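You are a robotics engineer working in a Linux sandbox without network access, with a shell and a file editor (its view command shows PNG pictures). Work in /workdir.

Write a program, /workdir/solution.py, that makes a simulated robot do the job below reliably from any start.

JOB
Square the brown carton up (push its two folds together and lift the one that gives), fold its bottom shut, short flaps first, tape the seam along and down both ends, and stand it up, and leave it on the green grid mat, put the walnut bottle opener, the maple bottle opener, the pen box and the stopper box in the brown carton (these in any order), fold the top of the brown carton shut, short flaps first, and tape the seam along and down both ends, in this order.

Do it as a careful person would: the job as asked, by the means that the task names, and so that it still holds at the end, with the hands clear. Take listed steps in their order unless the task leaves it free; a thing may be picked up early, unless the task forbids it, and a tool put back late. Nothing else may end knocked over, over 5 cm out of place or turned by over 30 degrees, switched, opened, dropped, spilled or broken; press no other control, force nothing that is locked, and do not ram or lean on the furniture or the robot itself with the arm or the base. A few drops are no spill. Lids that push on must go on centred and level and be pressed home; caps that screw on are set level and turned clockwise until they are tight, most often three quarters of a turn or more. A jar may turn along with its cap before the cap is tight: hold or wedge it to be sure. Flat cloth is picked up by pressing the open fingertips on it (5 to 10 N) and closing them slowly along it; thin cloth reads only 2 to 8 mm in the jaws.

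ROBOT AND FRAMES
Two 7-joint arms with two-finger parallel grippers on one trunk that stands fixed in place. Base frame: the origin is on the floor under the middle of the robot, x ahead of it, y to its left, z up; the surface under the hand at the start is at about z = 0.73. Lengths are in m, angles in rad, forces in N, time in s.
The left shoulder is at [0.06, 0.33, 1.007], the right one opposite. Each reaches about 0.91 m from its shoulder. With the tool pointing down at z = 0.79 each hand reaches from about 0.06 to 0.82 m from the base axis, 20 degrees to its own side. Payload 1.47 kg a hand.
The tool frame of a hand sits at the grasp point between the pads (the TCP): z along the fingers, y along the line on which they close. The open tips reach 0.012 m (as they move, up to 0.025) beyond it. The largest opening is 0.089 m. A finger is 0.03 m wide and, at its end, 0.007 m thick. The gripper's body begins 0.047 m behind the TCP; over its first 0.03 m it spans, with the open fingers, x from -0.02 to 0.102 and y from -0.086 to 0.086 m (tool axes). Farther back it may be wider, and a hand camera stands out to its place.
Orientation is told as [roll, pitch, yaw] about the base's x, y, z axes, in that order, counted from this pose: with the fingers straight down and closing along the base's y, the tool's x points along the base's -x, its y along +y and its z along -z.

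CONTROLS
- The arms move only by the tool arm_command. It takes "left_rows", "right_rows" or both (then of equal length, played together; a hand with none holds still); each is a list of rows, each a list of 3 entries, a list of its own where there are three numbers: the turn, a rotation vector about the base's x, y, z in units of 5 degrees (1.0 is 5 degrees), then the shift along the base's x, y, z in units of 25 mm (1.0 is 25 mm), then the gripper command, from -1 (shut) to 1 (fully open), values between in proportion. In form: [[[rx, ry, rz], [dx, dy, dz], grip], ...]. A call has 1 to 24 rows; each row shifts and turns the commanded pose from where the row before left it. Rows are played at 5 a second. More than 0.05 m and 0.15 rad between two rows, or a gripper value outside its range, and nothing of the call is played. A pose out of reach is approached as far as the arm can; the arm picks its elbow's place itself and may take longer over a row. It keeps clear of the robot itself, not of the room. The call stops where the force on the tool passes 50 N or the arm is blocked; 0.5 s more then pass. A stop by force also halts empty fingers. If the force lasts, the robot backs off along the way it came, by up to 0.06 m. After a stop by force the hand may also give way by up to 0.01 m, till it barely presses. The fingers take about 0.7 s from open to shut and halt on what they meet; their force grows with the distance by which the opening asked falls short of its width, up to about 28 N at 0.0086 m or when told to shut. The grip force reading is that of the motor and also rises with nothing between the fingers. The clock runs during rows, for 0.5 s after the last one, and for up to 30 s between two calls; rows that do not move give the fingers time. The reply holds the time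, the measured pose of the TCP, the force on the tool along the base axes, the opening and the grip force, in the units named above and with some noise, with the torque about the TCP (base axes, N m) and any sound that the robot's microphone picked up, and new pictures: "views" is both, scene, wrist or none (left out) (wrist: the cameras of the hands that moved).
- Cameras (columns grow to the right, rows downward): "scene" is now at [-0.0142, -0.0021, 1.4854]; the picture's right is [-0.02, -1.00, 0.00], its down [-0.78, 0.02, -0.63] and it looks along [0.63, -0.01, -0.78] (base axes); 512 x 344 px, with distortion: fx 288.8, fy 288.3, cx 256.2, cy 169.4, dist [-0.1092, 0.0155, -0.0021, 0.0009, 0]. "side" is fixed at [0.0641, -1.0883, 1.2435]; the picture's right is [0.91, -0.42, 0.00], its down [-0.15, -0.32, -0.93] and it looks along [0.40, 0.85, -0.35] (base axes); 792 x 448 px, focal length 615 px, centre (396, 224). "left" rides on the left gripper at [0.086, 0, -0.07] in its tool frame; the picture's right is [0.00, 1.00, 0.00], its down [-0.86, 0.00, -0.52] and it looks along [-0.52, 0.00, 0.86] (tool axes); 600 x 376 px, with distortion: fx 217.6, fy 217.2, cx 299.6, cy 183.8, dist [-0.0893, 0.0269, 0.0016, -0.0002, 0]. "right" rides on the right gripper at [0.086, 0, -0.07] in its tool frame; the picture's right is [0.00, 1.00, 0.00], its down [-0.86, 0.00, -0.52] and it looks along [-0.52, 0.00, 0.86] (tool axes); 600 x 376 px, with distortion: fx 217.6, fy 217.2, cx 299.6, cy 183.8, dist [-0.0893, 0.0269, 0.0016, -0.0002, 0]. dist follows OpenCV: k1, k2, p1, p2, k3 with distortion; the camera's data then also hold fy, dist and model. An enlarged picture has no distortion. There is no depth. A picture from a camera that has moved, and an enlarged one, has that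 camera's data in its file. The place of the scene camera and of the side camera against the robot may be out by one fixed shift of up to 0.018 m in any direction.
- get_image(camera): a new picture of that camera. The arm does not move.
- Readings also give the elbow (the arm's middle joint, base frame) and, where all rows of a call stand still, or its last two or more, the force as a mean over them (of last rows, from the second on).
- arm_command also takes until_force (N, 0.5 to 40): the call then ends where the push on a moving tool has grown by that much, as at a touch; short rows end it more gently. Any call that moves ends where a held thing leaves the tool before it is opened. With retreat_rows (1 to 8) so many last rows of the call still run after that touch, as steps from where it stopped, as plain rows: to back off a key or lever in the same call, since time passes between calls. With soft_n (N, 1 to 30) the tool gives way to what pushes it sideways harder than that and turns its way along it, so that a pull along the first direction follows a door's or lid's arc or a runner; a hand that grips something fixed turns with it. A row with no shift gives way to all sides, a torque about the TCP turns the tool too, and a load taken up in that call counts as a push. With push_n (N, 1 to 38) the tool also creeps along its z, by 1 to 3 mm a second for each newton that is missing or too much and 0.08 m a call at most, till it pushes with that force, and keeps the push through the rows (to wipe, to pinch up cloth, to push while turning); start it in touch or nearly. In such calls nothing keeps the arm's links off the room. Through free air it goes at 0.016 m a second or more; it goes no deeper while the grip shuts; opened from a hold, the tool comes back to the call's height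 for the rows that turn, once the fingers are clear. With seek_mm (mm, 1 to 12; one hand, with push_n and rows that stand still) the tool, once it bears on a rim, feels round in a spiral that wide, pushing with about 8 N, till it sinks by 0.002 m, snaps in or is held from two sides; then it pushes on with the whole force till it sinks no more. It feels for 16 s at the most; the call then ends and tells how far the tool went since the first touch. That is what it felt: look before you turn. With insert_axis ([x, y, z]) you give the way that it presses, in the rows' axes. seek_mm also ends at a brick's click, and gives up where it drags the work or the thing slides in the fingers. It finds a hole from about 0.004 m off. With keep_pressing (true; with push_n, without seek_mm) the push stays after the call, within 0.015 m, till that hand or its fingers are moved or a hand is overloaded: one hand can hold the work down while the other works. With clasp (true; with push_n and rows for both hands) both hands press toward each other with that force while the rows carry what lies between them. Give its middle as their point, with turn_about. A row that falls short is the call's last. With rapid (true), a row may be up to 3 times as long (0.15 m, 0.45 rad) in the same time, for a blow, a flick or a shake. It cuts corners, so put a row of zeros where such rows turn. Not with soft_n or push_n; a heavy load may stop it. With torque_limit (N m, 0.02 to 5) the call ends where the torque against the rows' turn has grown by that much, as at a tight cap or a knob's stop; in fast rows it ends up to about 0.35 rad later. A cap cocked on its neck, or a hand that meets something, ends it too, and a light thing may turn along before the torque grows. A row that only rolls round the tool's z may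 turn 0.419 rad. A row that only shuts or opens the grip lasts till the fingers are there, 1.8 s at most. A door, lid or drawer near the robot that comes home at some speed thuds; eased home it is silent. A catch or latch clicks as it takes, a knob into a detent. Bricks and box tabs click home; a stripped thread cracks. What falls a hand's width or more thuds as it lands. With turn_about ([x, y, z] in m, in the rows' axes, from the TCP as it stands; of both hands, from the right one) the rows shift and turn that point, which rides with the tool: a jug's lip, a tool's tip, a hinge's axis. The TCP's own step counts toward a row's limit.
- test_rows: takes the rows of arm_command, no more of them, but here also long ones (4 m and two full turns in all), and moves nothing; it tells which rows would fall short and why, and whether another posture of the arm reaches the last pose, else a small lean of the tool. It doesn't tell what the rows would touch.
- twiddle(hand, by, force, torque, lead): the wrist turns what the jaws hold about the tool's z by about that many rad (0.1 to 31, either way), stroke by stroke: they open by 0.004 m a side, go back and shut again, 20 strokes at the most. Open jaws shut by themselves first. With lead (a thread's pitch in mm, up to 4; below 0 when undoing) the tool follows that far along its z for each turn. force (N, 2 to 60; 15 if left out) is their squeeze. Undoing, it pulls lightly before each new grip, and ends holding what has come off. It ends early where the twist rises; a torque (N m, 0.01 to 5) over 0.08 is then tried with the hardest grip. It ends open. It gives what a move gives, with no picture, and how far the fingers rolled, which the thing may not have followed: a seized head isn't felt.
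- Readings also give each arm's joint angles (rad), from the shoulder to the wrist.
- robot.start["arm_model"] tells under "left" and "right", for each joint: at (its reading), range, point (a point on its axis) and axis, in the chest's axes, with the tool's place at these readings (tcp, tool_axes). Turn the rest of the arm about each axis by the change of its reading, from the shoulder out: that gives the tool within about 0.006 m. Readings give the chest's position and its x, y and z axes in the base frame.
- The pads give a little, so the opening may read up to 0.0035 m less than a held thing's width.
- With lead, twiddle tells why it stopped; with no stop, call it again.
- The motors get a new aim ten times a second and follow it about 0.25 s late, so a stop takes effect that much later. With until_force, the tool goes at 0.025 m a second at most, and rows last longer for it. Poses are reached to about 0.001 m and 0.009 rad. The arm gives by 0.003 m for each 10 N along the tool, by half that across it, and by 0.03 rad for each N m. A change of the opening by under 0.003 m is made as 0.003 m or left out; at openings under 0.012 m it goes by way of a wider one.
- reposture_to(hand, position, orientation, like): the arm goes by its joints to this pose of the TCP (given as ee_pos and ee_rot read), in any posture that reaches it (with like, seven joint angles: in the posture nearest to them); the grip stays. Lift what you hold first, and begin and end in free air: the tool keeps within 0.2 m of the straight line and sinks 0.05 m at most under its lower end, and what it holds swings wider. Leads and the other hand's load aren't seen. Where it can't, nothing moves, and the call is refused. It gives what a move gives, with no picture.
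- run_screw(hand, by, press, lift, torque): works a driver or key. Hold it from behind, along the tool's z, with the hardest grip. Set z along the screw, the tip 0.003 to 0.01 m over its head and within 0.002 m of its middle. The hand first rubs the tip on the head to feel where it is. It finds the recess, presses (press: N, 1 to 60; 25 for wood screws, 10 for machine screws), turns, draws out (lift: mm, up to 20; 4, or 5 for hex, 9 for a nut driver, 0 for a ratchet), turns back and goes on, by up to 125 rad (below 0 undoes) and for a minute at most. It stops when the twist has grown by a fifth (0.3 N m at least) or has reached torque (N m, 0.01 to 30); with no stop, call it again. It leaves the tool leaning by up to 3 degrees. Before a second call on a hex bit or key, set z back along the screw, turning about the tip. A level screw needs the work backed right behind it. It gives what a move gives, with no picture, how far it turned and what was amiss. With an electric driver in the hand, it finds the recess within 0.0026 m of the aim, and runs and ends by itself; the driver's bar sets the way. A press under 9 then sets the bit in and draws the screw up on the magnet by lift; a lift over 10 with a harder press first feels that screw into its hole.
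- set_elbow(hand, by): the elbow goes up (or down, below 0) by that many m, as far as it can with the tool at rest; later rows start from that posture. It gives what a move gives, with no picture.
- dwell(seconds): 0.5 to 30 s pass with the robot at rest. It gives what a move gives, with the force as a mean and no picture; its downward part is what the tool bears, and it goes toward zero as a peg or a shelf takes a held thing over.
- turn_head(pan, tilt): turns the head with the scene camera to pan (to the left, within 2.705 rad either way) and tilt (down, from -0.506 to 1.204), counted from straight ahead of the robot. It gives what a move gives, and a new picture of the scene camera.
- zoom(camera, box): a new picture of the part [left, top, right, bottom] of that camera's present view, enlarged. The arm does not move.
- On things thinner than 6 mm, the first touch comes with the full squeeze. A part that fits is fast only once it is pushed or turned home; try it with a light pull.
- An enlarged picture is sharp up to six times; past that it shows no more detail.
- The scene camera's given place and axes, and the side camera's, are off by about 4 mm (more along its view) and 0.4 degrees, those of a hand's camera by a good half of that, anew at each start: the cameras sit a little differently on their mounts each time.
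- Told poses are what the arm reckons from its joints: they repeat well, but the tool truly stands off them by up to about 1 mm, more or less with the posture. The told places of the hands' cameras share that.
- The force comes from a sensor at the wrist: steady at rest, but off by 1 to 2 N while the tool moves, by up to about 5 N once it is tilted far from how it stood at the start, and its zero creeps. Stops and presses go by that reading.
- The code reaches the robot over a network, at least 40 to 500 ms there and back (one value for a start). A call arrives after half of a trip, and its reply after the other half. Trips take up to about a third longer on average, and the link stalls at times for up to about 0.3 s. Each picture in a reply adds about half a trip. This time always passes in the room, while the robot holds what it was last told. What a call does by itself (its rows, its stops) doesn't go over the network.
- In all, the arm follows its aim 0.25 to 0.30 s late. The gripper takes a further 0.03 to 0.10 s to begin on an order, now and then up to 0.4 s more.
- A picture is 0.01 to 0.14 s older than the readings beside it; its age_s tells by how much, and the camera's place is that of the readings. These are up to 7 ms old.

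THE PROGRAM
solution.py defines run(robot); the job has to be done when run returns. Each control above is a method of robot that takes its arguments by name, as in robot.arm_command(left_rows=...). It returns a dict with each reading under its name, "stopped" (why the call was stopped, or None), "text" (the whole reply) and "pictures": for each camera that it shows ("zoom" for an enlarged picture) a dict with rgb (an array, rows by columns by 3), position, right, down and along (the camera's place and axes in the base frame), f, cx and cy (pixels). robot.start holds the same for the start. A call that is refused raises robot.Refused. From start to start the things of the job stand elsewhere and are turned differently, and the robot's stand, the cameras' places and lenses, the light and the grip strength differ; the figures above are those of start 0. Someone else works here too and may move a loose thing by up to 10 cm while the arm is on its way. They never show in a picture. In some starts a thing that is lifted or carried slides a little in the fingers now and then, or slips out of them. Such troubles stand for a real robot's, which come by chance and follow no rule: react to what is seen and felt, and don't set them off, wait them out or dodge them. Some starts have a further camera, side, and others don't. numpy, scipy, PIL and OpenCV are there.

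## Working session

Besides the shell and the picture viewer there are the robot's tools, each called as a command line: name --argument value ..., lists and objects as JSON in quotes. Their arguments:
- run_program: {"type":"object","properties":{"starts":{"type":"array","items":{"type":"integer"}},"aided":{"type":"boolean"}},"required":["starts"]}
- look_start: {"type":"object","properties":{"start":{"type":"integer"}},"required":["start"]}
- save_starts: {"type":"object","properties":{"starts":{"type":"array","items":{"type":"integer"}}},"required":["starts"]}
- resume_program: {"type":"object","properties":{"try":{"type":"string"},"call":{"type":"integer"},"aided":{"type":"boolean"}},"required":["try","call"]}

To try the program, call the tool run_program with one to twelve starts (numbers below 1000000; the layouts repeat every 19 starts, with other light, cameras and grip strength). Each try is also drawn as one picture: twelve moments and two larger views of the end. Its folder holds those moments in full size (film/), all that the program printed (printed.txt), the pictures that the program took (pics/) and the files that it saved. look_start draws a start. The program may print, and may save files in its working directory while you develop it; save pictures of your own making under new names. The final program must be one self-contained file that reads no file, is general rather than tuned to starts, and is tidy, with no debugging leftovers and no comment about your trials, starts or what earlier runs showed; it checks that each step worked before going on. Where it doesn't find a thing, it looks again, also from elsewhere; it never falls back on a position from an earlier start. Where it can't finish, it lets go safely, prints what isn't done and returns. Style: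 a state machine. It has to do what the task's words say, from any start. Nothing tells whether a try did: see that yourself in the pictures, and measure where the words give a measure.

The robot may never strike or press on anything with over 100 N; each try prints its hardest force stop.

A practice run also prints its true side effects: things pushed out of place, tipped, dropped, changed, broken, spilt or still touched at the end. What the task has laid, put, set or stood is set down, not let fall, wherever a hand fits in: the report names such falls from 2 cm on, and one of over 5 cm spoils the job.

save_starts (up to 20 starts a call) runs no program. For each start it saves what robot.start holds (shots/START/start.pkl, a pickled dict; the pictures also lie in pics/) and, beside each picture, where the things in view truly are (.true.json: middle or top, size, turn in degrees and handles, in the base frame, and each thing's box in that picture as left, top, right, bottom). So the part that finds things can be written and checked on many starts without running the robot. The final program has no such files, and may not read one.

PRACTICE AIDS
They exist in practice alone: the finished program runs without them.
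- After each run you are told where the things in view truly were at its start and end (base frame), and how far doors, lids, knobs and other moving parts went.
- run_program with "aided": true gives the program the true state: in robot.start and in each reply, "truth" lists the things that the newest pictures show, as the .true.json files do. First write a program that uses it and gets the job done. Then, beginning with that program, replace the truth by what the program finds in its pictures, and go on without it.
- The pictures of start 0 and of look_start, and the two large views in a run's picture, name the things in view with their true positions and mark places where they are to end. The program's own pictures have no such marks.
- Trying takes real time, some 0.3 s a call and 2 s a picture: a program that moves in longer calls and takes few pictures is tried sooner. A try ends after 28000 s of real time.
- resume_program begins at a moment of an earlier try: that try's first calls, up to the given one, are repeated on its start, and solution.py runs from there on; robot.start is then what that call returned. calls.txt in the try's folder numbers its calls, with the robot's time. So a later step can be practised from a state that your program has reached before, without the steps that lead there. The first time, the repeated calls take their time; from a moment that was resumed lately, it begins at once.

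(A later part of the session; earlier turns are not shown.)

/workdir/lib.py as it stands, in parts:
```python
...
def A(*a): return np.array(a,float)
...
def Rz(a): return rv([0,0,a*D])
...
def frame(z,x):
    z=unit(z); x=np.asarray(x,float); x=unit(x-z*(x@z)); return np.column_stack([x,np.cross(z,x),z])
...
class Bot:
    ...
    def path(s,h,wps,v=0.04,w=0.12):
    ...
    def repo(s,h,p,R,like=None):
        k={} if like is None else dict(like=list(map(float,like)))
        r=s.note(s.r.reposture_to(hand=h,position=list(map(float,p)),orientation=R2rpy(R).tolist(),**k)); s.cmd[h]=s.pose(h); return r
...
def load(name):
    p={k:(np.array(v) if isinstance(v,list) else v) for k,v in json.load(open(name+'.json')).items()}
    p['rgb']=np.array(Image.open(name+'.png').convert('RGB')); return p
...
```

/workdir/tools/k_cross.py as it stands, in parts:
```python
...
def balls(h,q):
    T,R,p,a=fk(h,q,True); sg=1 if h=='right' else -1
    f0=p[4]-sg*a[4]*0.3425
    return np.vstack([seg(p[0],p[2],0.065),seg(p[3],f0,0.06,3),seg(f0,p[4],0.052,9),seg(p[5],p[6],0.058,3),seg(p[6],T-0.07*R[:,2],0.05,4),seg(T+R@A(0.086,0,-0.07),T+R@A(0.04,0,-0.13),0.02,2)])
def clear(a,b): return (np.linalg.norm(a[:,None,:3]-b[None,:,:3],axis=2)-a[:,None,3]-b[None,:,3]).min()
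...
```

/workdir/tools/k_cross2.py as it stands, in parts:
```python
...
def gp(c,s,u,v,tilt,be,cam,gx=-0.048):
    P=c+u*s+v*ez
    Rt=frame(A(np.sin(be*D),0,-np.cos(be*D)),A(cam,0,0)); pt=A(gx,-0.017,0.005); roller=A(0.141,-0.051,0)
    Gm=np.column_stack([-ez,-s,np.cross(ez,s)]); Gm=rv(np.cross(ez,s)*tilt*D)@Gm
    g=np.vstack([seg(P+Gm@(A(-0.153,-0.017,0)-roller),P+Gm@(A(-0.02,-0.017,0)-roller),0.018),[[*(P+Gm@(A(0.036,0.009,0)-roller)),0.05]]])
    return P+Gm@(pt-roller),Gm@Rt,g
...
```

```bash
cd /workdir; for f in exp_square.py exp_flip.py exp_overfold.py runs/018_start0/solution.py runs/020_start0/solution.py runs/026_start0/solution.py; do echo "------ $f"; cat $f; done
```

```text
------ exp_square.py
import sys; sys.path.insert(0,'/workdir')
from lib import *
ez=A(0,0,1)
def square(b):
    t=b.truth['brown carton']; c=A(*t['centre'][:2],0.73); ex,ey,_=Rz(t['yaw']+90).T
    Apt=c+0.11*ey; B=c-0.11*ey; C=B-0.15*ey
    RL=frame(-ez,ey); RR=frame(-ez,-ey)
    b.repo('left',Apt+0.04*ey+0.2*ez,RL); b.repo('right',C-0.04*ey+0.2*ez,RR)
    g=g_of(0.05)
    b.go(left=[(Apt+0.03*ey+0.04*ez,RL,g)],right=[(C-0.03*ey+0.04*ez,RR,g)])
    zl=zr=0.025
    b.go(left=[(Apt+0.03*ey+zl*ez,),(Apt+0.018*ey+zl*ez,)],right=[(C-0.03*ey+zr*ez,),(C-0.02*ey+zr*ez,)],v=0.005)
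    b.go(right=[(C-0.005*ey+zr*ez,)],v=0.001,until_force=4)
    b.go(right=[(b.cmd['right'][0]+0.005*ey,),(None,None,None,3)])
    # contact points on the fingers
    kl=A(-0.015,0,0.018); 
    cl=b.cmd['left'][0]+RL@kl; cr=b.cmd['right'][0]+RR@kl
    mat=A(*b.truth['green grid mat']['top']); B1=mat+A(-0.04,-0.11,0); yaw0=t['yaw']+90
    def hands(th,al,tl,k):
        Q=Rz(-yaw0*k); e=Q@ey; Bk=B+(B1-B)*k
        a=Bk+Q@(cl-Apt)+0.22*(np.cos(al*D)*e+np.sin(al*D)*ez)
        c_=Bk+Q@(cr-C)+0.15*(-np.cos((th-al)*D)*e+np.sin((th-al)*D)*ez)
        Rl=rv(-np.cross(e,ez)*tl*D)@Q@RL; Rr=Q@RR
        return (a-Rl@kl,Rl),(c_-Rr@kl,Rr)
    cur=np.zeros(4)
    def mv(*x,pic=None):
        x=A(*x); n=int(np.abs((x-cur)*[1,1,1,40]).max()/2.5)+1
        H=[hands(*(cur+(x-cur)*i/n)) for i in range(1,n+1)]; H+=[H[-1]]*3
        b.go(left=[h[0] for h in H],right=[h[1] for h in H]); cur[:]=x
        f=lambda h:np.round(b.F(h),1)
        print(x,f('left'),f('right'),b.angles())
        if pic: b.zat('side',mat+0.1*ez,0.18,pic)
    for x in[(30,30,0,0),(38,38,0,0),(60,40,0,0.5),(90,45,0,1),(115,52,0,1),(105,42,10,1),(98,25,22,1),(95,8,24,1)]: mv(*x)
    b.zat('side',mat+0.1*ez,0.18,'down')
    b.go(right=[(b.cmd['right'][0]+A(0,-0.06,0),)],v=0.004); print(b.angles())
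    b.go(left=[(b.cmd['left'][0]+A(0,0.03,0),)],v=0.003); print(b.angles())
    b.go(left=[(b.cmd['left'][0]+A(0,0.03,0.15),)],right=[(b.cmd['right'][0]+A(0,-0.03,0.1),)]); print(b.angles())
    b.zat('side',mat+0.1*ez,0.18,'free')
    b.note(b.r.dwell(seconds=10)); print(b.angles())
def run(robot):
    b=Bot(robot); b.cams=robot.start['pictures']
    square(b)
------ exp_flip.py
import sys; sys.path.insert(0,'/workdir')
from lib import *
import pickle
ez=A(0,0,1); ey=A(0,1,0); ex=A(1,0,0)
def flip(b):
    t=b.truth['brown carton']; c=A(*t['centre'][:2],0.73); th=b.truth['brown carton left wall']['now']
    b.go(right=[(A(0.45,-0.45,1.05),)])
    hinge=c+A(-0.048,-0.075*np.cos(th*D)+0.02,0.15*np.sin(th*D)+0.005)
    R=lambda t:Ry(t)@Rz(-35)@frame(ex,-ey)
    p=hinge+A(-0.064,0,0.003)
    b.go(left=[(b.pose('left')[0]+A(-0.1,0,0.08),)])
    b.repo('left',p-0.08*R(25)[:,2]+A(0,0,0.03),R(25),like=[0.87,0.18,0.22,2.35,-2.35,0.72,1.31]); b.st('repo')
    b.go(left=[(p-0.06*R(25)[:,2],R(25),g_of(0.08)),(p,)],v=0.02)
    look=lambda n:b.zat('side',c+A(0,-0.03,0.13),0.2,n)
    look('f0')
    p1=hinge+Ry(25)@A(-0.064,0,0)
    b.go(left=[(p+(p1-p)*k,None,g_of(0.08*(1-k)),2) for k in(0.25,0.5,0.75,1)]+[(None,None,-1,4)],tag='pinch'); print(b.angles())
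    look('f1')
    far=c[0]+0.122
    b.go(left=[(p1+A(0.02,0,0.07),R(45))],v=0.01,w=0.05); print(b.angles()); look('f2')
    b.go(left=[(A(c[0]+0.04,p1[1]+0.04,1.0),R(80)),(A(c[0]+0.065,p1[1]+0.04,1.0),R(100))],v=0.01,w=0.05,tag='hang'); print(b.angles()); look('f3')
    b.go(left=[(A(c[0]+0.065,p1[1]+0.04,0.975),R(100)),(A(c[0]+0.06,p1[1]+0.04,0.964),R(90))],v=0.005,w=0.05,tag='down'); print(b.angles()); look('f4')
    b.go(left=[(None,None,g_of(0.04),4),(b.cmd['left'][0]+A(0,0.04,0.08),)],v=0.02); print(b.angles()); look('f5')
def run(robot):
    b=Bot(robot); b.cams=pickle.load(open('/workdir/shots/0/start.pkl','rb'))['pictures']
    flip(b)
------ exp_overfold.py
import sys; sys.path.insert(0,'/workdir')
from lib import *
import pickle
ez=A(0,0,1); ey=A(0,1,0); ex=A(1,0,0)
def overfold(b,thmax):
    T=b.truth; th=T['brown carton left wall']['now']
    pl=A(*T['brown carton left wall']['centre'][:2],0.955); pr=A(*T['brown carton right wall']['centre'][:2],0.955)
    R=lambda a:frame(-ez,A(np.sin(a*D),-np.cos(a*D),0))
    b.repo('left',pl+0.08*ez,R(th),like=[0.3,0.6,0.3,1.3,0,0.9,0]); b.repo('right',pr+0.08*ez,R(th),like=[0.3,0.4,0,1.5,0,1.1,0])
    b.go(left=[(None,None,g_of(0.04)),(pl,)],right=[(None,None,g_of(0.04)),(pr,)],v=0.02)
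    b.go(left=[(None,None,-1,5)],right=[(None,None,-1,5)],tag='pinch')
    b.go(left=[(pl+0.01*ez,)],right=[(pr+0.01*ez,)])
    def to(a):
        b.go(left=[(None,R(a)),(None,None,None,3)],right=[(None,R(a)),(None,None,None,3)],w=0.06)
        print(a,np.round([b.last['left_ft_torque'][2],b.last['right_ft_torque'][2]],3),np.round(b.F('left'),1),b.truth['brown carton left wall']['now'],b.angles()[:40])
    for a in(th,75,90,105,120,135,150,140,120,100,90,80,70,90): to(a)
    b.go(left=[(pl,)],right=[(pr,)])
    b.go(left=[(None,None,g_of(0.04),4),(pl+0.08*ez,)],right=[(None,None,g_of(0.04),4),(pr+0.08*ez,)],v=0.02); print(b.angles())
    b.zat('side',(pl+pr)/2-0.08*ez,0.2,'free')
def run(robot):
    b=Bot(robot); b.cams=pickle.load(open('/workdir/shots/0/start.pkl','rb'))['pictures']
    overfold(b,150)
------ runs/018_start0/solution.py
import sys; sys.path.insert(0,'/workdir')
from lib import *
import pickle
ez=A(0,0,1)
def geom(b):
    T=b.truth; l=A(*T['brown carton left wall']['centre']); r=A(*T['brown carton right wall']['centre'])
    ey=unit((l-r)*[1,1,0]); return (l+r)/2,np.cross(ey,ez),ey
def flaps(b):
    c,ex,ey=geom(b); top=c+0.048*ez; print(c,ex)
    hold=[(None,None,None,3)]
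    rep=lambda t:print(t,np.round(b.F('left'),1),np.round(b.F('right'),1),b.angles())
    look=lambda n:b.zat('side',c+0.07*ez,0.15,n)
    def sh(s,ph,dr=0,dn=0):
        R=rv(-s*ex*20*D)@frame(-ez,s*ey); inw=-s*ey
        a=np.sin(ph*D)*inw+np.cos(ph*D)*ez; n=-np.cos(ph*D)*inw+np.sin(ph*D)*ez
        k=c+0.044*ez-0.1118*inw+(0.055+dr)*a+(0.002+dn)*n+0.025*ex
        k=k+n*max(0,0.03*np.sin((ph-70)*D))
        return k-R@A(-0.015,0,0.025),R,-1
    for h,s in(('left',1),('right',-1)):
        p,R,_=sh(s,0,0.08,0.015); b.repo(h,p,R)
    b.go(left=[sh(1,0,0.08,0.015),sh(1,0,0,0.015)],right=[sh(-1,0,0.08,0.015),sh(-1,0,0,0.015)],v=0.02)
    for a0,a1 in((0,45),(45,95)):
        b.go(left=[sh(1,a) for a in np.linspace(a0,a1,10)]+hold,right=[sh(-1,a) for a in np.linspace(a0,a1,10)]+hold); rep(a1)
    b.go(left=[sh(1,a) for a in(80,65,50,35)]+[(sh(1,35)[0]+0.1*ez,)]); rep('Loff')
    RS=frame(-ez,-ex)
    def st(ph):
        k=c+0.044*ez-0.04*ex+0.1118*ey+0.0673*(-np.sin(ph*D)*ey+np.cos(ph*D)*ez)+0.002*(np.cos(ph*D)*ey+np.sin(ph*D)*ez)
        return k-0.0445*ey+0.012*ez,RS,1
    b.repo('left',st(25)[0]+0.07*ez,RS)
    b.go(left=[(st(25)[0]+0.07*ez,RS,1,3),st(25)],v=0.02)
    b.go(left=[st(a) for a in range(30,96,5)]+hold); rep('straddle'); look('h0')
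    def hand(s,ph,dr=0,dn=0):
        lean=30; w=0.04 if s>0 else 0
        R=rv(-s*ex*lean*D)@frame(-ez,s*ey); inw=s*ex
        a=np.sin(ph*D)*inw+np.cos(ph*D)*ez; n=-np.cos(ph*D)*inw+np.sin(ph*D)*ez
        k=top-0.077*inw+((0.056 if s>0 else 0.05)+0.01*max(0,1-ph/50)+dr)*a+(0.002+dn)*n+(0.065 if s>0 else -0.07)*ey
        return k+(0.02 if s>0 else -0.007)*inw-R@A(0.015,0,0.0245),R,g_of(w)
    p=b.cmd['right'][0]
    b.go(right=[(p+0.02*ez-0.02*ey,),(p+0.12*ez-0.05*ey,),hand(-1,0,0.05,0.015),hand(-1,0,0,0.015)],v=0.02); rep('Rout')
    def arc(s,a0,a1):
        b.go(**{'left' if s>0 else 'right':[hand(s,a) for a in np.linspace(a0,a1,7)]+hold}); rep(a1)
    arc(-1,0,30); arc(-1,30,60); arc(-1,60,88); look('h1')
    b.go(right=[hand(-1,90,0,-0.001)]+hold); rep('press')
    ps=b.cmd['left'][0]
    b.go(left=[(ps+0.12*ez,),(ps+0.12*ez+0.08*ey,None,g_of(0.04))],v=0.02); rep('off')
    b.go(left=[hand(1,0,0.06,0.015)]); b.go(left=[hand(1,0,0,0.015)],v=0.02)
    arc(1,0,30); arc(1,30,60); arc(1,60,90); look('h2')
    for dn in(0.002,):
        b.go(left=[hand(1,90,0,-dn)]+hold); rep(dn)
    b.go(right=[hand(-1,88,0,0.03),(hand(-1,88,0,0.1)[0]-0.1*ey,)],v=0.02); rep('alone')
    look('h3')
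def run(robot):
    b=Bot(robot); b.cams=pickle.load(open('/workdir/shots/0/start.pkl','rb'))['pictures']
    flaps(b)
------ runs/020_start0/solution.py
import sys; sys.path.insert(0,'/workdir')
from lib import *
import pickle
ez=A(0,0,1)
def geom(b):
    T=b.truth; l=A(*T['brown carton left wall']['centre']); r=A(*T['brown carton right wall']['centre'])
    ey=unit((l-r)*[1,1,0]); return (l+r)/2,np.cross(ey,ez),ey
def run(robot):
    b=Bot(robot); b.cams=pickle.load(open('/workdir/shots/0/start.pkl','rb'))['pictures']
    b.pic('scene')
    c,ex,ey=geom(b); top=c+0.048*ez; print(c,ex)
    hold=[(None,None,None,3)]
    rep=lambda t:print(t,np.round(b.F('left'),1),np.round(b.F('right'),1),b.angles())
    look=lambda n:b.zat('side',c+0.07*ez,0.15,n)
    for i in range(3):
        b.go(right=[(b.cmd['right'][0]-0.003*ez,)]+hold); rep('R')
        if b.F('right')[2]>10: break
    R=rv(-ex*40*D)@frame(-ez,-ey)
    def hand(ph,dr=0,dn=0):
        inw=ex; w=0.04
        a=np.sin(ph*D)*inw+np.cos(ph*D)*ez; n=-np.cos(ph*D)*inw+np.sin(ph*D)*ez
        k=top-0.077*inw+(0.056+0.01*max(0,1-ph/50)+dr)*a+(0.002+dn)*n+0.075*ey
        return k+(0.02+0.007*max(0,1-ph/90)*0)*inw-R@A(-0.015,0,0.0245),R,g_of(w)
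    ps=b.cmd['left'][0]
    b.go(left=[(ps+0.12*ez,),(ps+0.12*ez+0.12*ey,None,g_of(0.04))],v=0.02); rep('off')
    b.go(left=[hand(0,0.06,0.015)]); b.go(left=[hand(0,0,0.015)],v=0.02); look('h0')
    for a0,a1 in((0,30),(30,60),(60,80),(80,90)):
        b.go(left=[hand(a) for a in np.linspace(a0,a1,7)]+hold); rep(a1)
    look('h1')
    for i in range(3):
        b.go(left=[(b.cmd['left'][0]-0.002*ez,)]+hold); rep('L')
        if b.F('left')[2]>7: break
    b.go(right=[(b.cmd['right'][0]+0.03*ez,),(b.cmd['right'][0]+0.1*ez-0.1*ey,)],v=0.02); rep('alone')
    for i in range(3):
        b.go(left=[(b.cmd['left'][0]-0.002*ez,)]+hold); rep('L')
        if b.F('left')[2]>12: break
    look('h2'); b.zat('scene',c+0.05*ez,0.15,'h3')
------ runs/026_start0/solution.py
import sys; sys.path.insert(0,'/workdir')
from tapelib import *
def run(robot):
    t=T(robot); b=t.b; b.pic('scene'); s=t.s
    b.cmd['right']=t.gun(0,0.011,10)
    RL=frame(-ez,-s)
    b.go(left=[(t.top+0.3*s+0.3*ez,RL,1)]); t.rep('park')
    t.mv((0.04,0.011,35)); t.mv((0.09,0.0105,65)); print(b.last['right_joint angles'],b.last['right_elbow'])
    b.go(left=[(t.top-0.0*s+0.3*ez,RL,1),(t.top-0.0*s+0.03*ez,)],tag='over'); print(b.last['left_joint angles'],b.last['left_elbow'])
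    for z in(0.014,0.011,0.008,0.005):
        b.go(left=[(t.top+z*ez,)]+hold,v=0.004); t.rep('L')
        if b.F('left')[2]>10: break
    t.look('h0',0.1,0.1,0.25)
    t.mv((0.108,0.0105,65))
    t.mv((0.118,0.009,65)); t.mv((0.123,0.003,65)); t.mv((0.123,-0.008,65))
    for u in(0.121,0.119,0.117):
        if b.F('right')@s>4.5: break
        t.mv((u,-0.008,65))
    t.mv((u,-0.03,65)); t.mv((u,-0.05,65))
    t.look('h1',0.13,0.0,0.1,'scene')
    for ti in(55,45,40,35,30,25):
        t.mv((u+max(0,0.0273*np.sin((90-ti-23.7)*D)-0.012),-0.05,ti),w=0.04)
        if ti in(40,25): t.look('h2_%d'%ti,0.13,0.0,0.1,'scene')
    t.mv((0.18,-0.05,30)); t.look('h3',0.15,0.0,0.1,'scene')
    t.mv((0.22,0.05,30));  t.look('h4',0.15,0.05,0.1)
```

```bash
cd /workdir; for f in tools/kin.py tools/k_cross.py tools/k_cross2.py tools/k_cross3.py tools/mont.py; do echo "------ $f"; cat $f; done; ls tools; ls start0/pics
```

```text
------ tools/kin.py
import sys; sys.path.insert(0,'/workdir')
from lib import *
import pickle
from scipy.optimize import least_squares
M=pickle.load(open('/workdir/shots/0/start.pkl','rb'))['arm_model']
CH=A(0,0,1.007)
def fk(h,q,full=False):
    m=M[h]; R=np.eye(3); t=np.zeros(3); pts=[]; axs=[]
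    for i in range(7):
        a=unit(m['axis'][i]); p=np.array(m['point'][i])
        pts.append(R@p+t+CH); axs.append(R@a)
        Ri=rv(a*(q[i]-m['at'][i])); t=R@(p-Ri@p)+t; R=R@Ri
    P=R@np.array(m['tcp'])+t+CH; RR=R@np.array(m['tool_axes']).T
    return (P,RR,np.array(pts),np.array(axs)) if full else (P,RR)
def lim(h): return np.array(M[h]['range']).T
def jac(h,q):
    P,R,pts,axs=fk(h,q,True); return P,R,np.vstack([np.cross(axs,P-pts).T,axs.T])
def ik(h,p,R,q0,it=100):
    q=np.array(q0,float); lo,hi=lim(h)
    for _ in range(it):
        P,Rc,J=jac(h,q); e=np.r_[p-P,Rot.from_matrix(R@Rc.T).as_rotvec()*0.3]; J[3:]*=0.3
        if np.linalg.norm(e)<1e-4: return q
        dq=J.T@np.linalg.solve(J@J.T+1e-4*np.eye(6),e); dq*=min(1,0.3/np.abs(dq).max()); q=np.clip(q+dq,lo,hi)
    return None
def sols(h,p,R,n=40,seed=0):
    rng=np.random.default_rng(seed); lo,hi=lim(h); out=[]
    for _ in range(n):
        q=ik(h,p,R,rng.uniform(lo,hi))
        if q is not None: out.append(q)
    return out
def interp(poses,v=0.02,w=0.1):
    out=[poses[0]]
    for (p0,Ra),(p1,Rb) in zip(poses[:-1],poses[1:]):
        d=Rot.from_matrix(Rb@Ra.T).as_rotvec(); n=max(1,int(np.ceil(max(np.linalg.norm(p1-p0)/v,np.linalg.norm(d)/w))))
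        out+=[(p0+(p1-p0)*i/n,rv(d*i/n)@Ra) for i in range(1,n+1)]
    return out
def margin(h,q):
    lo,hi=lim(h); return np.minimum(q-lo,hi-q)
def track(h,q,poses):
    qs=[]; lo,hi=lim(h)
    for p,R in poses:
        for _ in range(2):
            P,Rc,J=jac(h,q); N=np.eye(7)-np.linalg.pinv(J)@J
            g=np.exp(-(q-lo)*3)-np.exp(-(hi-q)*3); q=q+np.clip(N@g*0.5,-0.05,0.05)
        q1=ik(h,p,R,q,30)
        if q1 is None or np.abs(q1-q).max()>0.6: return qs,False
        q=q1; qs.append(q)
    return qs,True
def plan(h,poses,n=30,show=6):
    P=interp(poses); res=[]
    for q in sols(h,*P[0],n=n):
        qs,ok=track(h,q,P)
        if not qs: continue
        el=np.array([fk(h,x,True)[2][3] for x in qs])
        res.append((ok,len(qs),min(margin(h,x).min() for x in qs),qs,el))
    res.sort(key=lambda r:(-r[1],-round(r[2],1),-r[4][:,2].min()))
    for ok,k,m,qs,el in res[:show]: print(ok,k,len(P),round(m,2),np.round(qs[0],2),np.round(qs[-1],2),np.round(el[0],2),np.round(el[-1],2))
    return res
------ tools/k_cross.py
import sys; sys.path.insert(0,'/workdir/tools')
from kin import *
ez=A(0,0,1); ex=A(1,0,0); ey=A(0,1,0)
def seg(a,b,r,n=6): return np.c_[a+(b-a)*np.linspace(0,1,n)[:,None],np.full(n,r)]
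def balls(h,q):
    T,R,p,a=fk(h,q,True); sg=1 if h=='right' else -1
    f0=p[4]-sg*a[4]*0.3425
    return np.vstack([seg(p[0],p[2],0.065),seg(p[3],f0,0.06,3),seg(f0,p[4],0.052,9),seg(p[5],p[6],0.058,3),seg(p[6],T-0.07*R[:,2],0.05,4),seg(T+R@A(0.086,0,-0.07),T+R@A(0.04,0,-0.13),0.02,2)])
def clear(a,b): return (np.linalg.norm(a[:,None,:3]-b[None,:,:3],axis=2)-a[:,None,3]-b[None,:,3]).min()
def gunpose(P,tilt,be,cam=1):
    s=ey; Rt=frame(A(np.sin(be*D),0,-np.cos(be*D)),A(cam,0,0)); pt=A(-0.055,-0.017,0.005); roller=A(0.141,-0.051,0)
    Gm=np.column_stack([-ez,-s,np.cross(ez,s)]); Gm=rv(np.cross(ez,s)*tilt*D)@Gm
    g=np.vstack([seg(P+Gm@(A(-0.153,-0.017,0)-roller),P+Gm@(A(-0.02,-0.017,0)-roller),0.018),[[*(P+Gm@(A(0.036,0.009,0)-roller)),0.06]]])
    return P+Gm@(pt-roller),Gm@Rt,g
if __name__=='__main__':
  for c in(A(0.565,-0.15,0.904),A(0.565,-0.15,0.826),A(0.5,-0.1,0.904)):
    Ls=[]
    for lx,ly in((0,0),(15,0),(0,15),(15,15),(25,0),(0,-10),(20,-15)):
        R=Ry(-lx)@Rx(-ly)@frame(-ez,-ey)
        for q in sols('left',c+0.012*ez+0.0*ey,R,n=10):
            if margin('left',q).min()>0.15: Ls.append((lx,ly,q,balls('left',q)))
    for be in(15,0,-20):
        res=[]
        p,R,g=gunpose(c+0.125*ey-0.04*ez,55,be)
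        for q in sols('right',p,R,n=25):
            if margin('right',q).min()<0.15: continue
            B=np.vstack([balls('right',q),g])
            if (B[:,2]-B[:,3]).min()<0.75: continue
            for lx,ly,ql,Bl in Ls: res.append((clear(B,Bl),lx,ly,q,ql))
        res.sort(key=lambda r:-r[0]); seen=set()
        print(c,be)
        for cl,lx,ly,q,ql in res:
            if (lx,ly) in seen: continue
            seen.add((lx,ly))
            if len(seen)<4 or (lx,ly)==(0,0): print('  ',round(cl,3),lx,ly,np.round(q,2),np.round(fk('right',q,True)[2][3],2),np.round(ql,2),np.round(fk('left',ql,True)[2][3],2))
------ tools/k_cross2.py
import sys; sys.path.insert(0,'/workdir/tools')
from k_cross import *
def gp(c,s,u,v,tilt,be,cam,gx=-0.048):
    P=c+u*s+v*ez
    Rt=frame(A(np.sin(be*D),0,-np.cos(be*D)),A(cam,0,0)); pt=A(gx,-0.017,0.005); roller=A(0.141,-0.051,0)
    Gm=np.column_stack([-ez,-s,np.cross(ez,s)]); Gm=rv(np.cross(ez,s)*tilt*D)@Gm
    g=np.vstack([seg(P+Gm@(A(-0.153,-0.017,0)-roller),P+Gm@(A(-0.02,-0.017,0)-roller),0.018),[[*(P+Gm@(A(0.036,0.009,0)-roller)),0.05]]])
    return P+Gm@(pt-roller),Gm@Rt,g
def trk(h,q,p1,R1):
    q=np.array(q); m=9
    for p,R in interp([fk(h,q),(p1,R1)],0.03,0.12)[1:]:
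        q1=ik(h,p,R,q,25)
        if q1 is None or np.abs(q1-q).max()>0.9: return None,0
        q=q1; m=min(m,margin(h,q).min())
    return q,m
def trunk(B):  # clearance to own bases and chest column
    o=[]
    for y in(-0.33,0.33): o.append((np.linalg.norm(B[9:,:3]-np.c_[np.full(len(B)-9,0.06),np.full(len(B)-9,y),np.clip(B[9:,2],0.7,1.0)],axis=1)-B[9:,3]-0.07).min())
    return min(o)
WP=[(-0.125,-0.045,-30),(-0.12,0.012,-10),(-0.09,0.012,10),(-0.02,0.012,10),(0.1,0.012,50),(0.125,-0.045,50),(0.135,-0.045,30)]
if __name__=='__main__':
 for c in(A(0.565,-0.15,0.904),A(0.565,-0.15,0.826),A(0.5,-0.12,0.904)):
  for sa in(90,105,120):
    s=Rz(sa)@ex; n=np.cross(s,ez)
    R2=rv(-s*10*D)@rv(-n*10*D)@frame(-ez,-s)
    q2=ik('left',c+0.012*ez+0.0*s,R2,[1.07,0.57,-0.4,1.45,0.23,1.17,-0.93]); B2=balls('left',q2)
    R1=rv(-n*45*D)@frame(-ez,-s)
    q1=ik('left',c+0.025*ez+0.075*s,R1,[0.6,0.57,0,1.45,0.6,0.8,-1.3]); B1=balls('left',q1)
    for be,cam in((-10,1),(-30,-1)):
        res=[]
        for q0 in sols('right',*gp(c,s,*WP[0],be,cam)[:2],n=14):
            q=q0; mm=margin('right',q).min(); cl=[]; tr=9; zl=9; j6=9
            for i,w in enumerate(WP):
                p,R,g=gp(c,s,*w,be,cam); q,m=trk('right',q,p,R)
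                if q is None: break
                mm=min(mm,m); B=balls('right',q); cl.append(clear(np.vstack([B,g]),B1 if i<4 else B2)); tr=min(tr,trunk(B)); zl=min(zl,(B[:,2]-B[:,3]).min()); j6=min(j6,abs(q[5]))
            else: res.append((min(min(cl[4:]),mm/4,tr,zl-0.75),min(cl[:4]),min(cl[4:]),mm,tr,zl,j6,q0,q))
        res.sort(key=lambda r:-r[0])
        print(c,sa,be,len(res),'L',np.round([q1[3],q2[3]],2))
        for r in res[:2]: print('    ',np.round(r[:7],3),np.round(r[7],2),np.round(r[8],2),flush=True)
------ tools/k_cross3.py
import sys; sys.path.insert(0,'/workdir/tools')
from k_cross2 import *
for c in(A(0.565,-0.15,0.904),A(0.565,-0.15,0.826),A(0.5,-0.1,0.904)):
  for sa in(90,105):
    s=Rz(sa)@ex; n=np.cross(s,ez); Ls=[]
    for lx,ly in((0,0),(0,15),(15,0),(15,15),(0,30)):
        R2=rv(-s*lx*D)@rv(-n*ly*D)@frame(-ez,-s)
        for q in sols('left',c+0.012*ez+0.01*s,R2,n=12):
            if margin('left',q).min()>0.2 and q[5]>0: Ls.append((lx,ly,q,balls('left',q)))
    for be in(0,15,30):
      for te in(55,75):
        WP=[(-0.125,-0.045,-30),(-0.12,0.012,-10),(-0.09,0.012,10),(-0.02,0.012,10),(0.11,0.012,te),(0.125,-0.012,te),(0.125,-0.045,te)]
        res=[]
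        for q0 in sols('right',*gp(c,s,*WP[0],be,1)[:2],n=14):
            q=q0; mm=margin('right',q).min(); tr=9; zl=9; Bs=[]
            for i,w in enumerate(WP):
                p,R,g=gp(c,s,*w,be,1); q,m=trk('right',q,p,R)
                if q is None: break
                mm=min(mm,m); B=balls('right',q); tr=min(tr,trunk(B)); zl=min(zl,(B[:,2]-B[:,3]).min())
                if i>4: Bs.append(np.vstack([B,g]))
            else:
                B=np.vstack(Bs); cl=[clear(B,l[3]) for l in Ls]; k=int(np.argmax(cl))
                res.append((min(cl[k],mm/3,tr,zl-0.74),cl[k],np.median(cl),mm,zl,Ls[k][0],Ls[k][1],q0,q,Ls[k][2]))
        res.sort(key=lambda r:-r[0])
        print(c,sa,be,te,len(res),end=' ')
        for r in res[:1]: print(np.round(r[:7],3),np.round(r[7],1),np.round(r[8],1),np.round(r[9],1),end='')
        print(flush=True)
------ tools/mont.py
import sys, cv2, numpy as np
def mont(files, out, cols=3, scale=1.0, label=True):
    ims=[]
    for f in files:
        im=cv2.imread(f)
        if im is None: continue
        im=cv2.resize(im,None,fx=scale,fy=scale,interpolation=cv2.INTER_CUBIC if scale>1 else cv2.INTER_AREA)
        if label: cv2.putText(im,f[-28:],(3,12),cv2.FONT_HERSHEY_SIMPLEX,0.45,(0,0,255),1)
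        ims.append(im)
    h=max(i.shape[0] for i in ims); w=max(i.shape[1] for i in ims)
    rows=(len(ims)+cols-1)//cols
    M=np.zeros((rows*h,cols*w,3),np.uint8)
    for k,i in enumerate(ims):
        M[(k//cols)*h:(k//cols)*h+i.shape[0],(k%cols)*w:(k%cols)*w+i.shape[1]]=i
    cv2.imwrite(out,M)
if __name__=='__main__':
    mont(sys.argv[4:],sys.argv[1],int(sys.argv[2]),float(sys.argv[3]))
k_cross.py
k_cross2.py
k_cross3.py
k_tape.py
kin.py
mont.py
rect.py
000_left.json
000_left.png
000_right.json
000_right.png
000_scene.json
000_scene.png
000_side.json
000_side.png
```

View /workdir/start0/pics/000_scene.png

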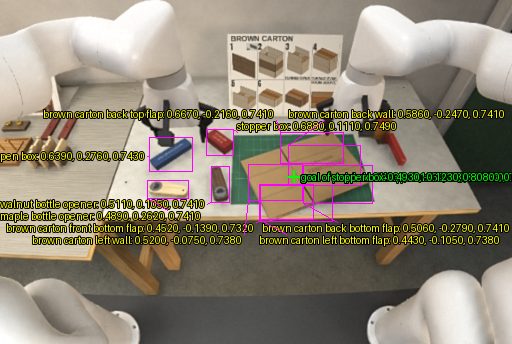

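View /workdir/start0/pics/000_side.png

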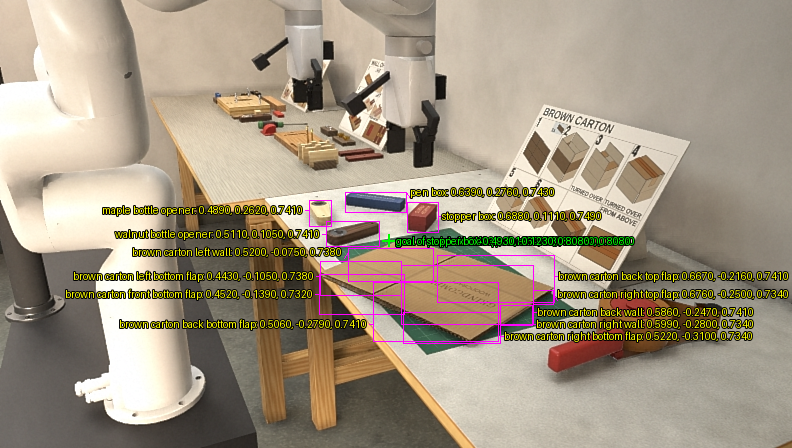

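```bash
cd /workdir; cat > tools/layouts.py <<'E'
import sys; sys.path.insert(0,'/workdir')
from lib import *
import glob,pickle
import matplotlib
E
python3 -c "import matplotlib" ; cat > tools/layouts.py <<'E'
import sys; sys.path.insert(0,'/workdir')
from lib import *
import glob,pickle
def things(s):
    T={}
    for f in glob.glob(f'/workdir/shots/{s}/**/*.true.json',recursive=True):
        for t in json.load(open(f))['things']: T[t['name']]=t
    return T
if __name__=='__main__':
    T=things(0)
    for n,t in T.items():
        if 'carton ' not in n: print(n,{k:v for k,v in t.items() if k not in('name','box')})
    S=330; ims=[]
    for s in range(19):
        T=things(s); im=np.full((330,400,3),255,np.uint8)
        px=lambda p:(int(170-p[1]*S),int(320-(p[0]-0.1)*S))
        def rect(c,yaw,a,b,col,off=(0,0)):
            R=Rz(yaw)[:2,:2]; P=[np.array(c[:2])+R@(A(i*a/2,j*b/2)+off) for i,j in((1,1),(1,-1),(-1,-1),(-1,1))]
            cv2.polylines(im,[np.array([px(p) for p in P])],True,col,1)
        m=T['green grid mat']; rect(m['top'],0,0.3,0.45,(0,150,0))
        c=T['brown carton']; rect(c['centre'],c['yaw']+90,0.244,0.37,(0,100,200),A(0,-0.075))
        for n,t in T.items():
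            if 'gun' in n: rect(t['centre'],t['yaw'],0.306,0.126,(0,0,255)); rect(t['centre'],t['yaw'],0.13,0.02,(0,0,255),A(-0.088,-0.017))
            elif any(k in n for k in('opener','pen box','stopper box')) and 'goal' not in n: rect(t['centre'],t['yaw'],t['size'][0],t['size'][1],(255,0,0) if 'stopper' not in n else (0,0,120))
        cv2.circle(im,px(A(0.06,0.33)),int(0.7*S),(200,200,200),1)
        cv2.putText(im,str(s),(5,20),0,0.7,(0,0,0),2); ims.append(im[30:300]); cv2.putText(ims[-1],str(s),(5,20),0,0.7,(0,0,0),2)
        print(s,np.round(m['top'],3),np.round(c['centre'],3),c['yaw'],[n for n in T if 'gun' in n])
    ims.append(ims[0]*0)
    cv2.imwrite('/workdir/tmp/lay.png',np.vstack([np.hstack(ims[i:i+4]) for i in range(0,20,4)]))
E
python3 tools/layouts.py; python3 -c "
import pickle;m=pickle.load(open('/workdir/shots/0/start.pkl','rb'))['arm_model'];print(m['left'])"
```

```text
brown carton {'centre': [0.532, -0.108, 0.732], 'size': [0.22, 0.096, 0.004], 'yaw': -69.0, 'tilt': 0, 'foot_top_z': [0.73, 0.733]}
green grid mat {'top': [0.588, -0.16, 0.73], 'size': [0.45, 0.3], 'yaw': -90.0}
walnut bottle opener {'centre': [0.511, 0.105, 0.741], 'size': [0.048, 0.128, 0.022], 'yaw': 102.0, 'tilt': 0, 'foot_top_z': [0.73, 0.752]}
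maple bottle opener {'centre': [0.489, 0.262, 0.741], 'size': [0.048, 0.128, 0.022], 'yaw': -11.0, 'tilt': 0, 'foot_top_z': [0.73, 0.752]}
pen box {'centre': [0.639, 0.276, 0.743], 'size': [0.04, 0.15, 0.026], 'yaw': 44.0, 'tilt': 0, 'foot_top_z': [0.73, 0.756]}
stopper box {'centre': [0.688, 0.111, 0.749], 'size': [0.095, 0.044, 0.038], 'yaw': 45.0, 'tilt': 0, 'foot_top_z': [0.73, 0.768]}
0 [ 0.588 -0.16   0.73 ] [ 0.532 -0.108  0.732] -69.0 []
1 [ 0.538 -0.21   0.73 ] [ 0.494 -0.11   0.732] -74.0 ['red tape gun']
2 [ 0.638 -0.26   0.73 ] [ 0.638 -0.185  0.732] -90.0 []
3 [ 0.538 -0.11   0.73 ] [ 0.53  -0.025  0.732] -68.0 []
4 [ 0.538 -0.06   0.73 ] [0.538 0.015 0.732] -90.0 []
5 [ 0.538 -0.21   0.73 ] [ 0.538 -0.135  0.732] -90.0 []
6 [ 0.538 -0.21   0.73 ] [ 0.548 -0.13   0.732] -67.0 ['red tape gun']
7 [ 0.638 -0.11   0.73 ] [ 0.656 -0.108  0.732] -74.0 ['red tape gun']
8 [ 0.588 -0.16   0.73 ] [ 0.506 -0.077  0.732] -78.0 []
9 [ 0.538 -0.26   0.73 ] [ 0.545 -0.201  0.732] -94.0 []
10 [ 0.488 -0.06   0.73 ] [0.488 0.015 0.732] -90.0 ['red tape gun']
11 [ 0.538 -0.06   0.73 ] [0.538 0.015 0.732] -90.0 []
12 [ 0.538 -0.26   0.73 ] [ 0.538 -0.185  0.732] -90.0 ['red tape gun']
13 [ 0.588 -0.11   0.73 ] [ 0.569 -0.078  0.732] -110.0 []
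14 [ 0.538 -0.21   0.73 ] [ 0.586 -0.155  0.732] -87.0 ['red tape gun']
15 [ 0.588 -0.21   0.73 ] [ 0.588 -0.135  0.732] -90.0 []
16 [ 0.538 -0.16   0.73 ] [ 0.514 -0.198  0.732] -82.0 []
17 [ 0.538 -0.21   0.73 ] [ 0.558 -0.138  0.732] -100.0 []
18 [ 0.638 -0.16   0.73 ] [ 0.569 -0.18   0.732] -88.0 []
{'at': [0.69691, -0.21939, -0.23475, 2.08305, -0.05306, 1.27304, -2.65814], 'range': [[-3.05433, 3.05433], [-2.02458, 2.05949], [-3.05433, 3.05433], [-0.05236, 3.15905], [-3.05433, 3.05433], [-1.65806, 3.10669], [-3.05433, 3.05433]], 'point': [[0.06, 0.33, 0.0], [0.06, 0.33, 0.0], [0.0111, 0.3709, 0.286], [0.0572, 0.3483, 0.2971], [0.3691, 0.1893, 0.2704], [0.3691, 0.1893, 0.2704], [0.4364, 0.154, 0.1734]], 'axis': [[0.0, 0.0, -1.0], [0.6418, 0.7669, 0.0], [0.1669, -0.1397, -0.976], [0.4501, 0.8915, -0.0506], [-0.8465, 0.444, 0.2939], [0.4646, 0.8855, 0.0001], [0.0005, -0.0004, 1.0]], 'slides': [False, False, False, False, False, False, False], 'tcp': [0.4363, 0.1541, 0.0236], 'tool_axes': [[-1.0, -0.0004, 0.0005], [-0.0004, 1.0, 0.0004], [-0.0005, 0.0004, -1.0]]}Traceback (most recent call last):
  File "<string>", line 1, in <module>
    import matplotlib
ModuleNotFoundError: No module named 'matplotlib'
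```

View /workdir/tmp/lay.png

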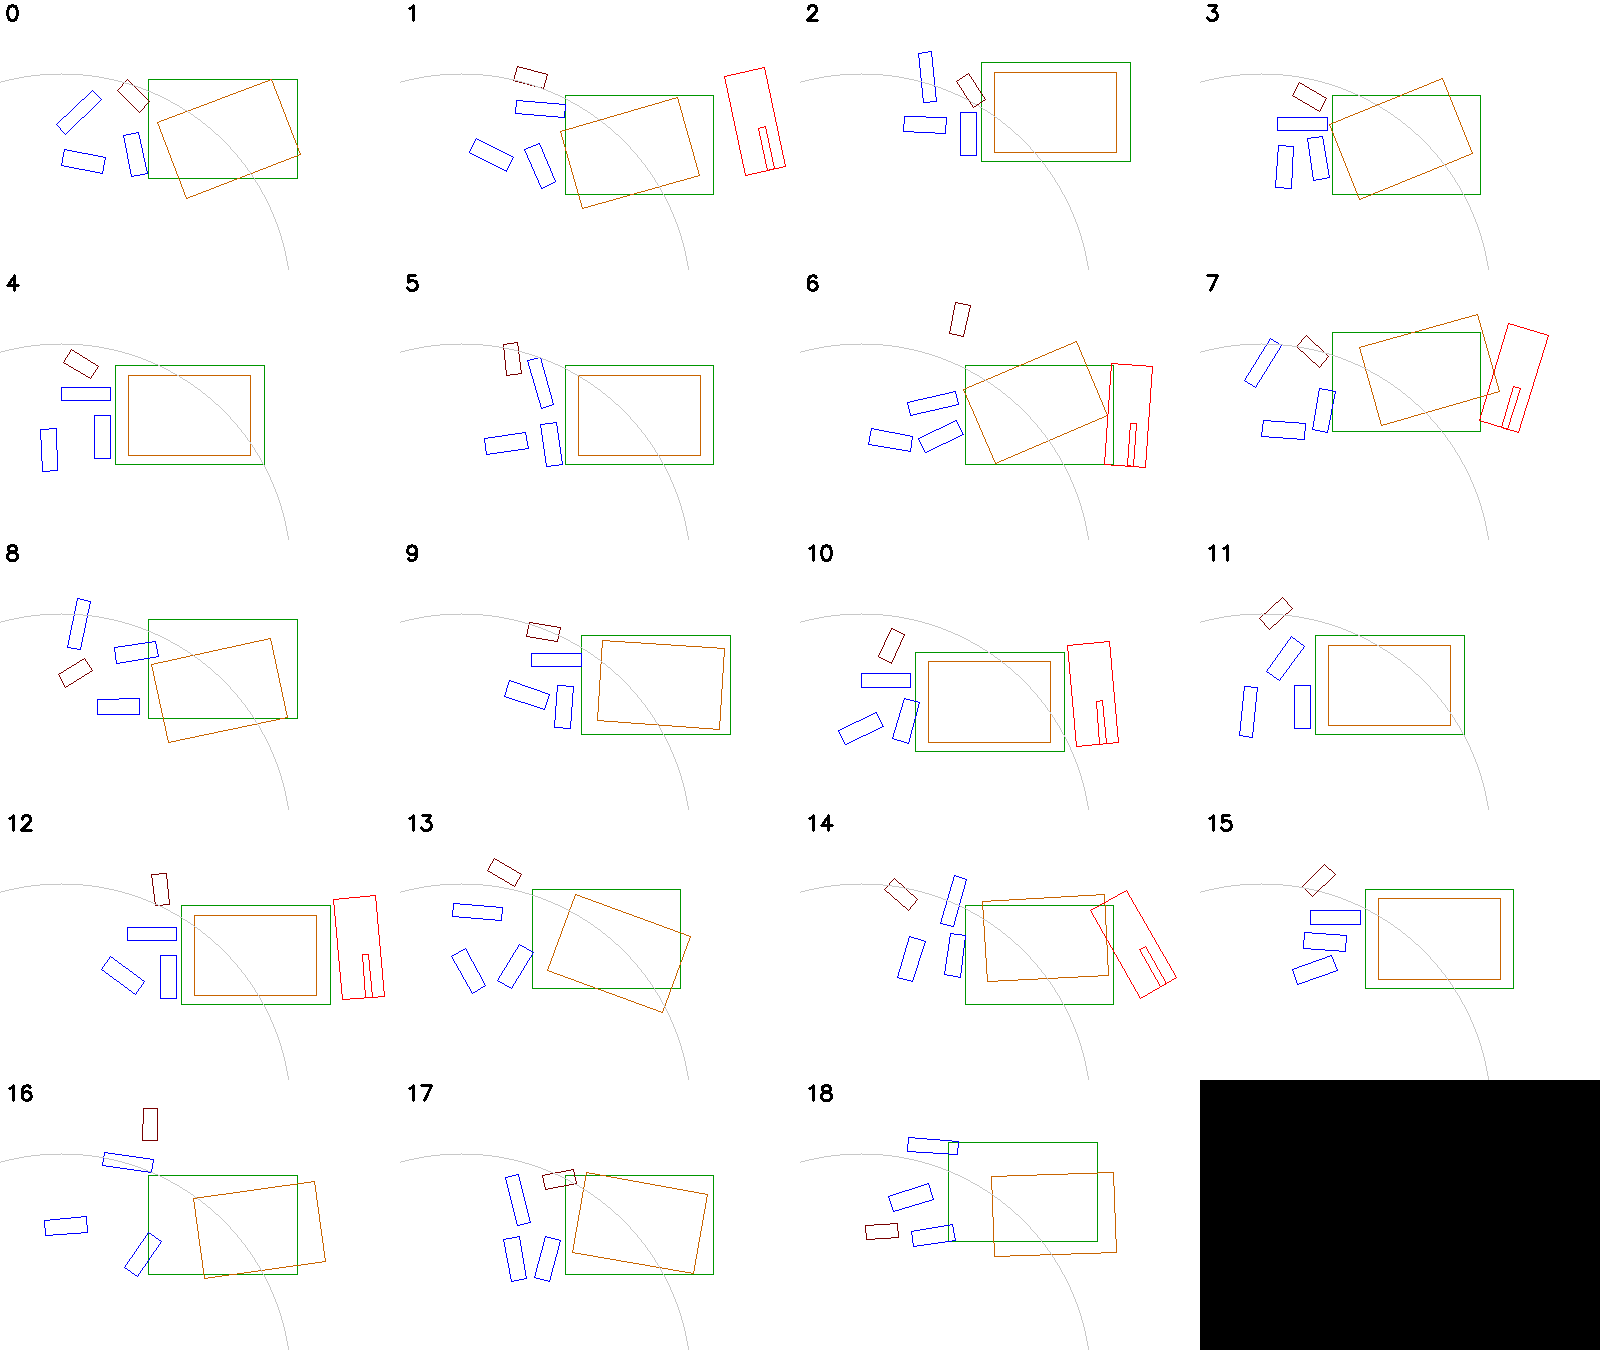

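```bash
cd /workdir; cat > solution.py <<'E'
import sys; sys.path.insert(0,'/workdir'); sys.path.insert(0,'/workdir/tools')
from k_cross2 import *
def run(robot):
    b=Bot(robot); hold=[(None,None,None,1)]
    Q=lambda h:np.array(b.last[h+'_joint angles'])
    def park():
        b.go(left=[(b.cmd['left'][0]+0.05*ez,)])
        b.go(left=[(A(0.55,0.1,1.15),),(A(0.6,0.35,1.2),)])
    b.repo('left',A(0.6,0.35,1.2),frame(-ez,-ey),like=[0,0.3,0,2,0,1,-1.5])
    for c,yaw in((A(0.595,-0.17,0.904),15),(A(0.595,-0.17,0.826),15),(A(0.53,-0.11,0.904),15),(A(0.53,-0.11,0.826),15),(A(0.565,-0.17,0.904),0),(A(0.53,-0.11,0.904),0)):
        s=Rz(90+yaw)@ex; n=np.cross(s,ez); G=lambda *w:gp(c,s,*w,15,1,-0.055)
        print('==',c,yaw)
        try:
            b.repo('right',*G(-0.15,0.03,-30)[:2],like=[-1.9,-0.4,1.5,2.4,2.2,1.1,1.4]); print('R0',np.round(Q('right'),2),np.round(b.last['right_elbow'],2))
            for w in[(-0.125,-0.045,-40),(-0.12,0.012,-10),(-0.09,0.012,10),(-0.02,0.012,10),(0.11,0.012,75),(0.125,-0.012,75)]:
                b.go(right=[G(*w)[:2]])
            print('R1',np.round(Q('right'),2),np.round(b.last['right_elbow'],2))
            R2=rv(-s*12*D)@rv(-n*12*D)@frame(-ez,-s)
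            g=G(0.125,-0.012,75)[2]; cl=[]
            for p in(c+0.25*ez+0.2*s,c+0.15*ez+0.08*s,c+0.08*ez+0.03*s,c+0.02*ez+0.02*s):
                b.go(left=[(p,R2,0)]); Bl=balls('left',Q('left')); cl.append((clear(Bl,balls('right',Q('right'))),clear(Bl,g)))
            print('L',np.round(Q('left'),2),np.round(b.last['left_elbow'],2),np.round(cl,3).tolist())
            b.go(right=[G(0.125,-0.05,75)[:2]]); print('down',clear(Bl,balls('right',Q('right'))))
            b.go(right=[G(0.125,-0.05,55)[:2]]); print('55',clear(Bl,balls('right',Q('right'))),clear(Bl,G(0.125,-0.05,55)[2]))
            b.go(right=[G(0.135,-0.05,35)[:2]]); print('35',clear(Bl,balls('right',Q('right'))),clear(Bl,G(0.135,-0.05,35)[2]))
        except robot.Refused as e: print('REFUSED',str(e)[:150])
        try:
            park()
            b.go(right=[G(0.0,0.05,10)[:2],G(-0.15,0.03,-30)[:2]])
        except robot.Refused as e: print('REFUSED2',str(e)[:150]); return
E
```

```text
(no output)
```

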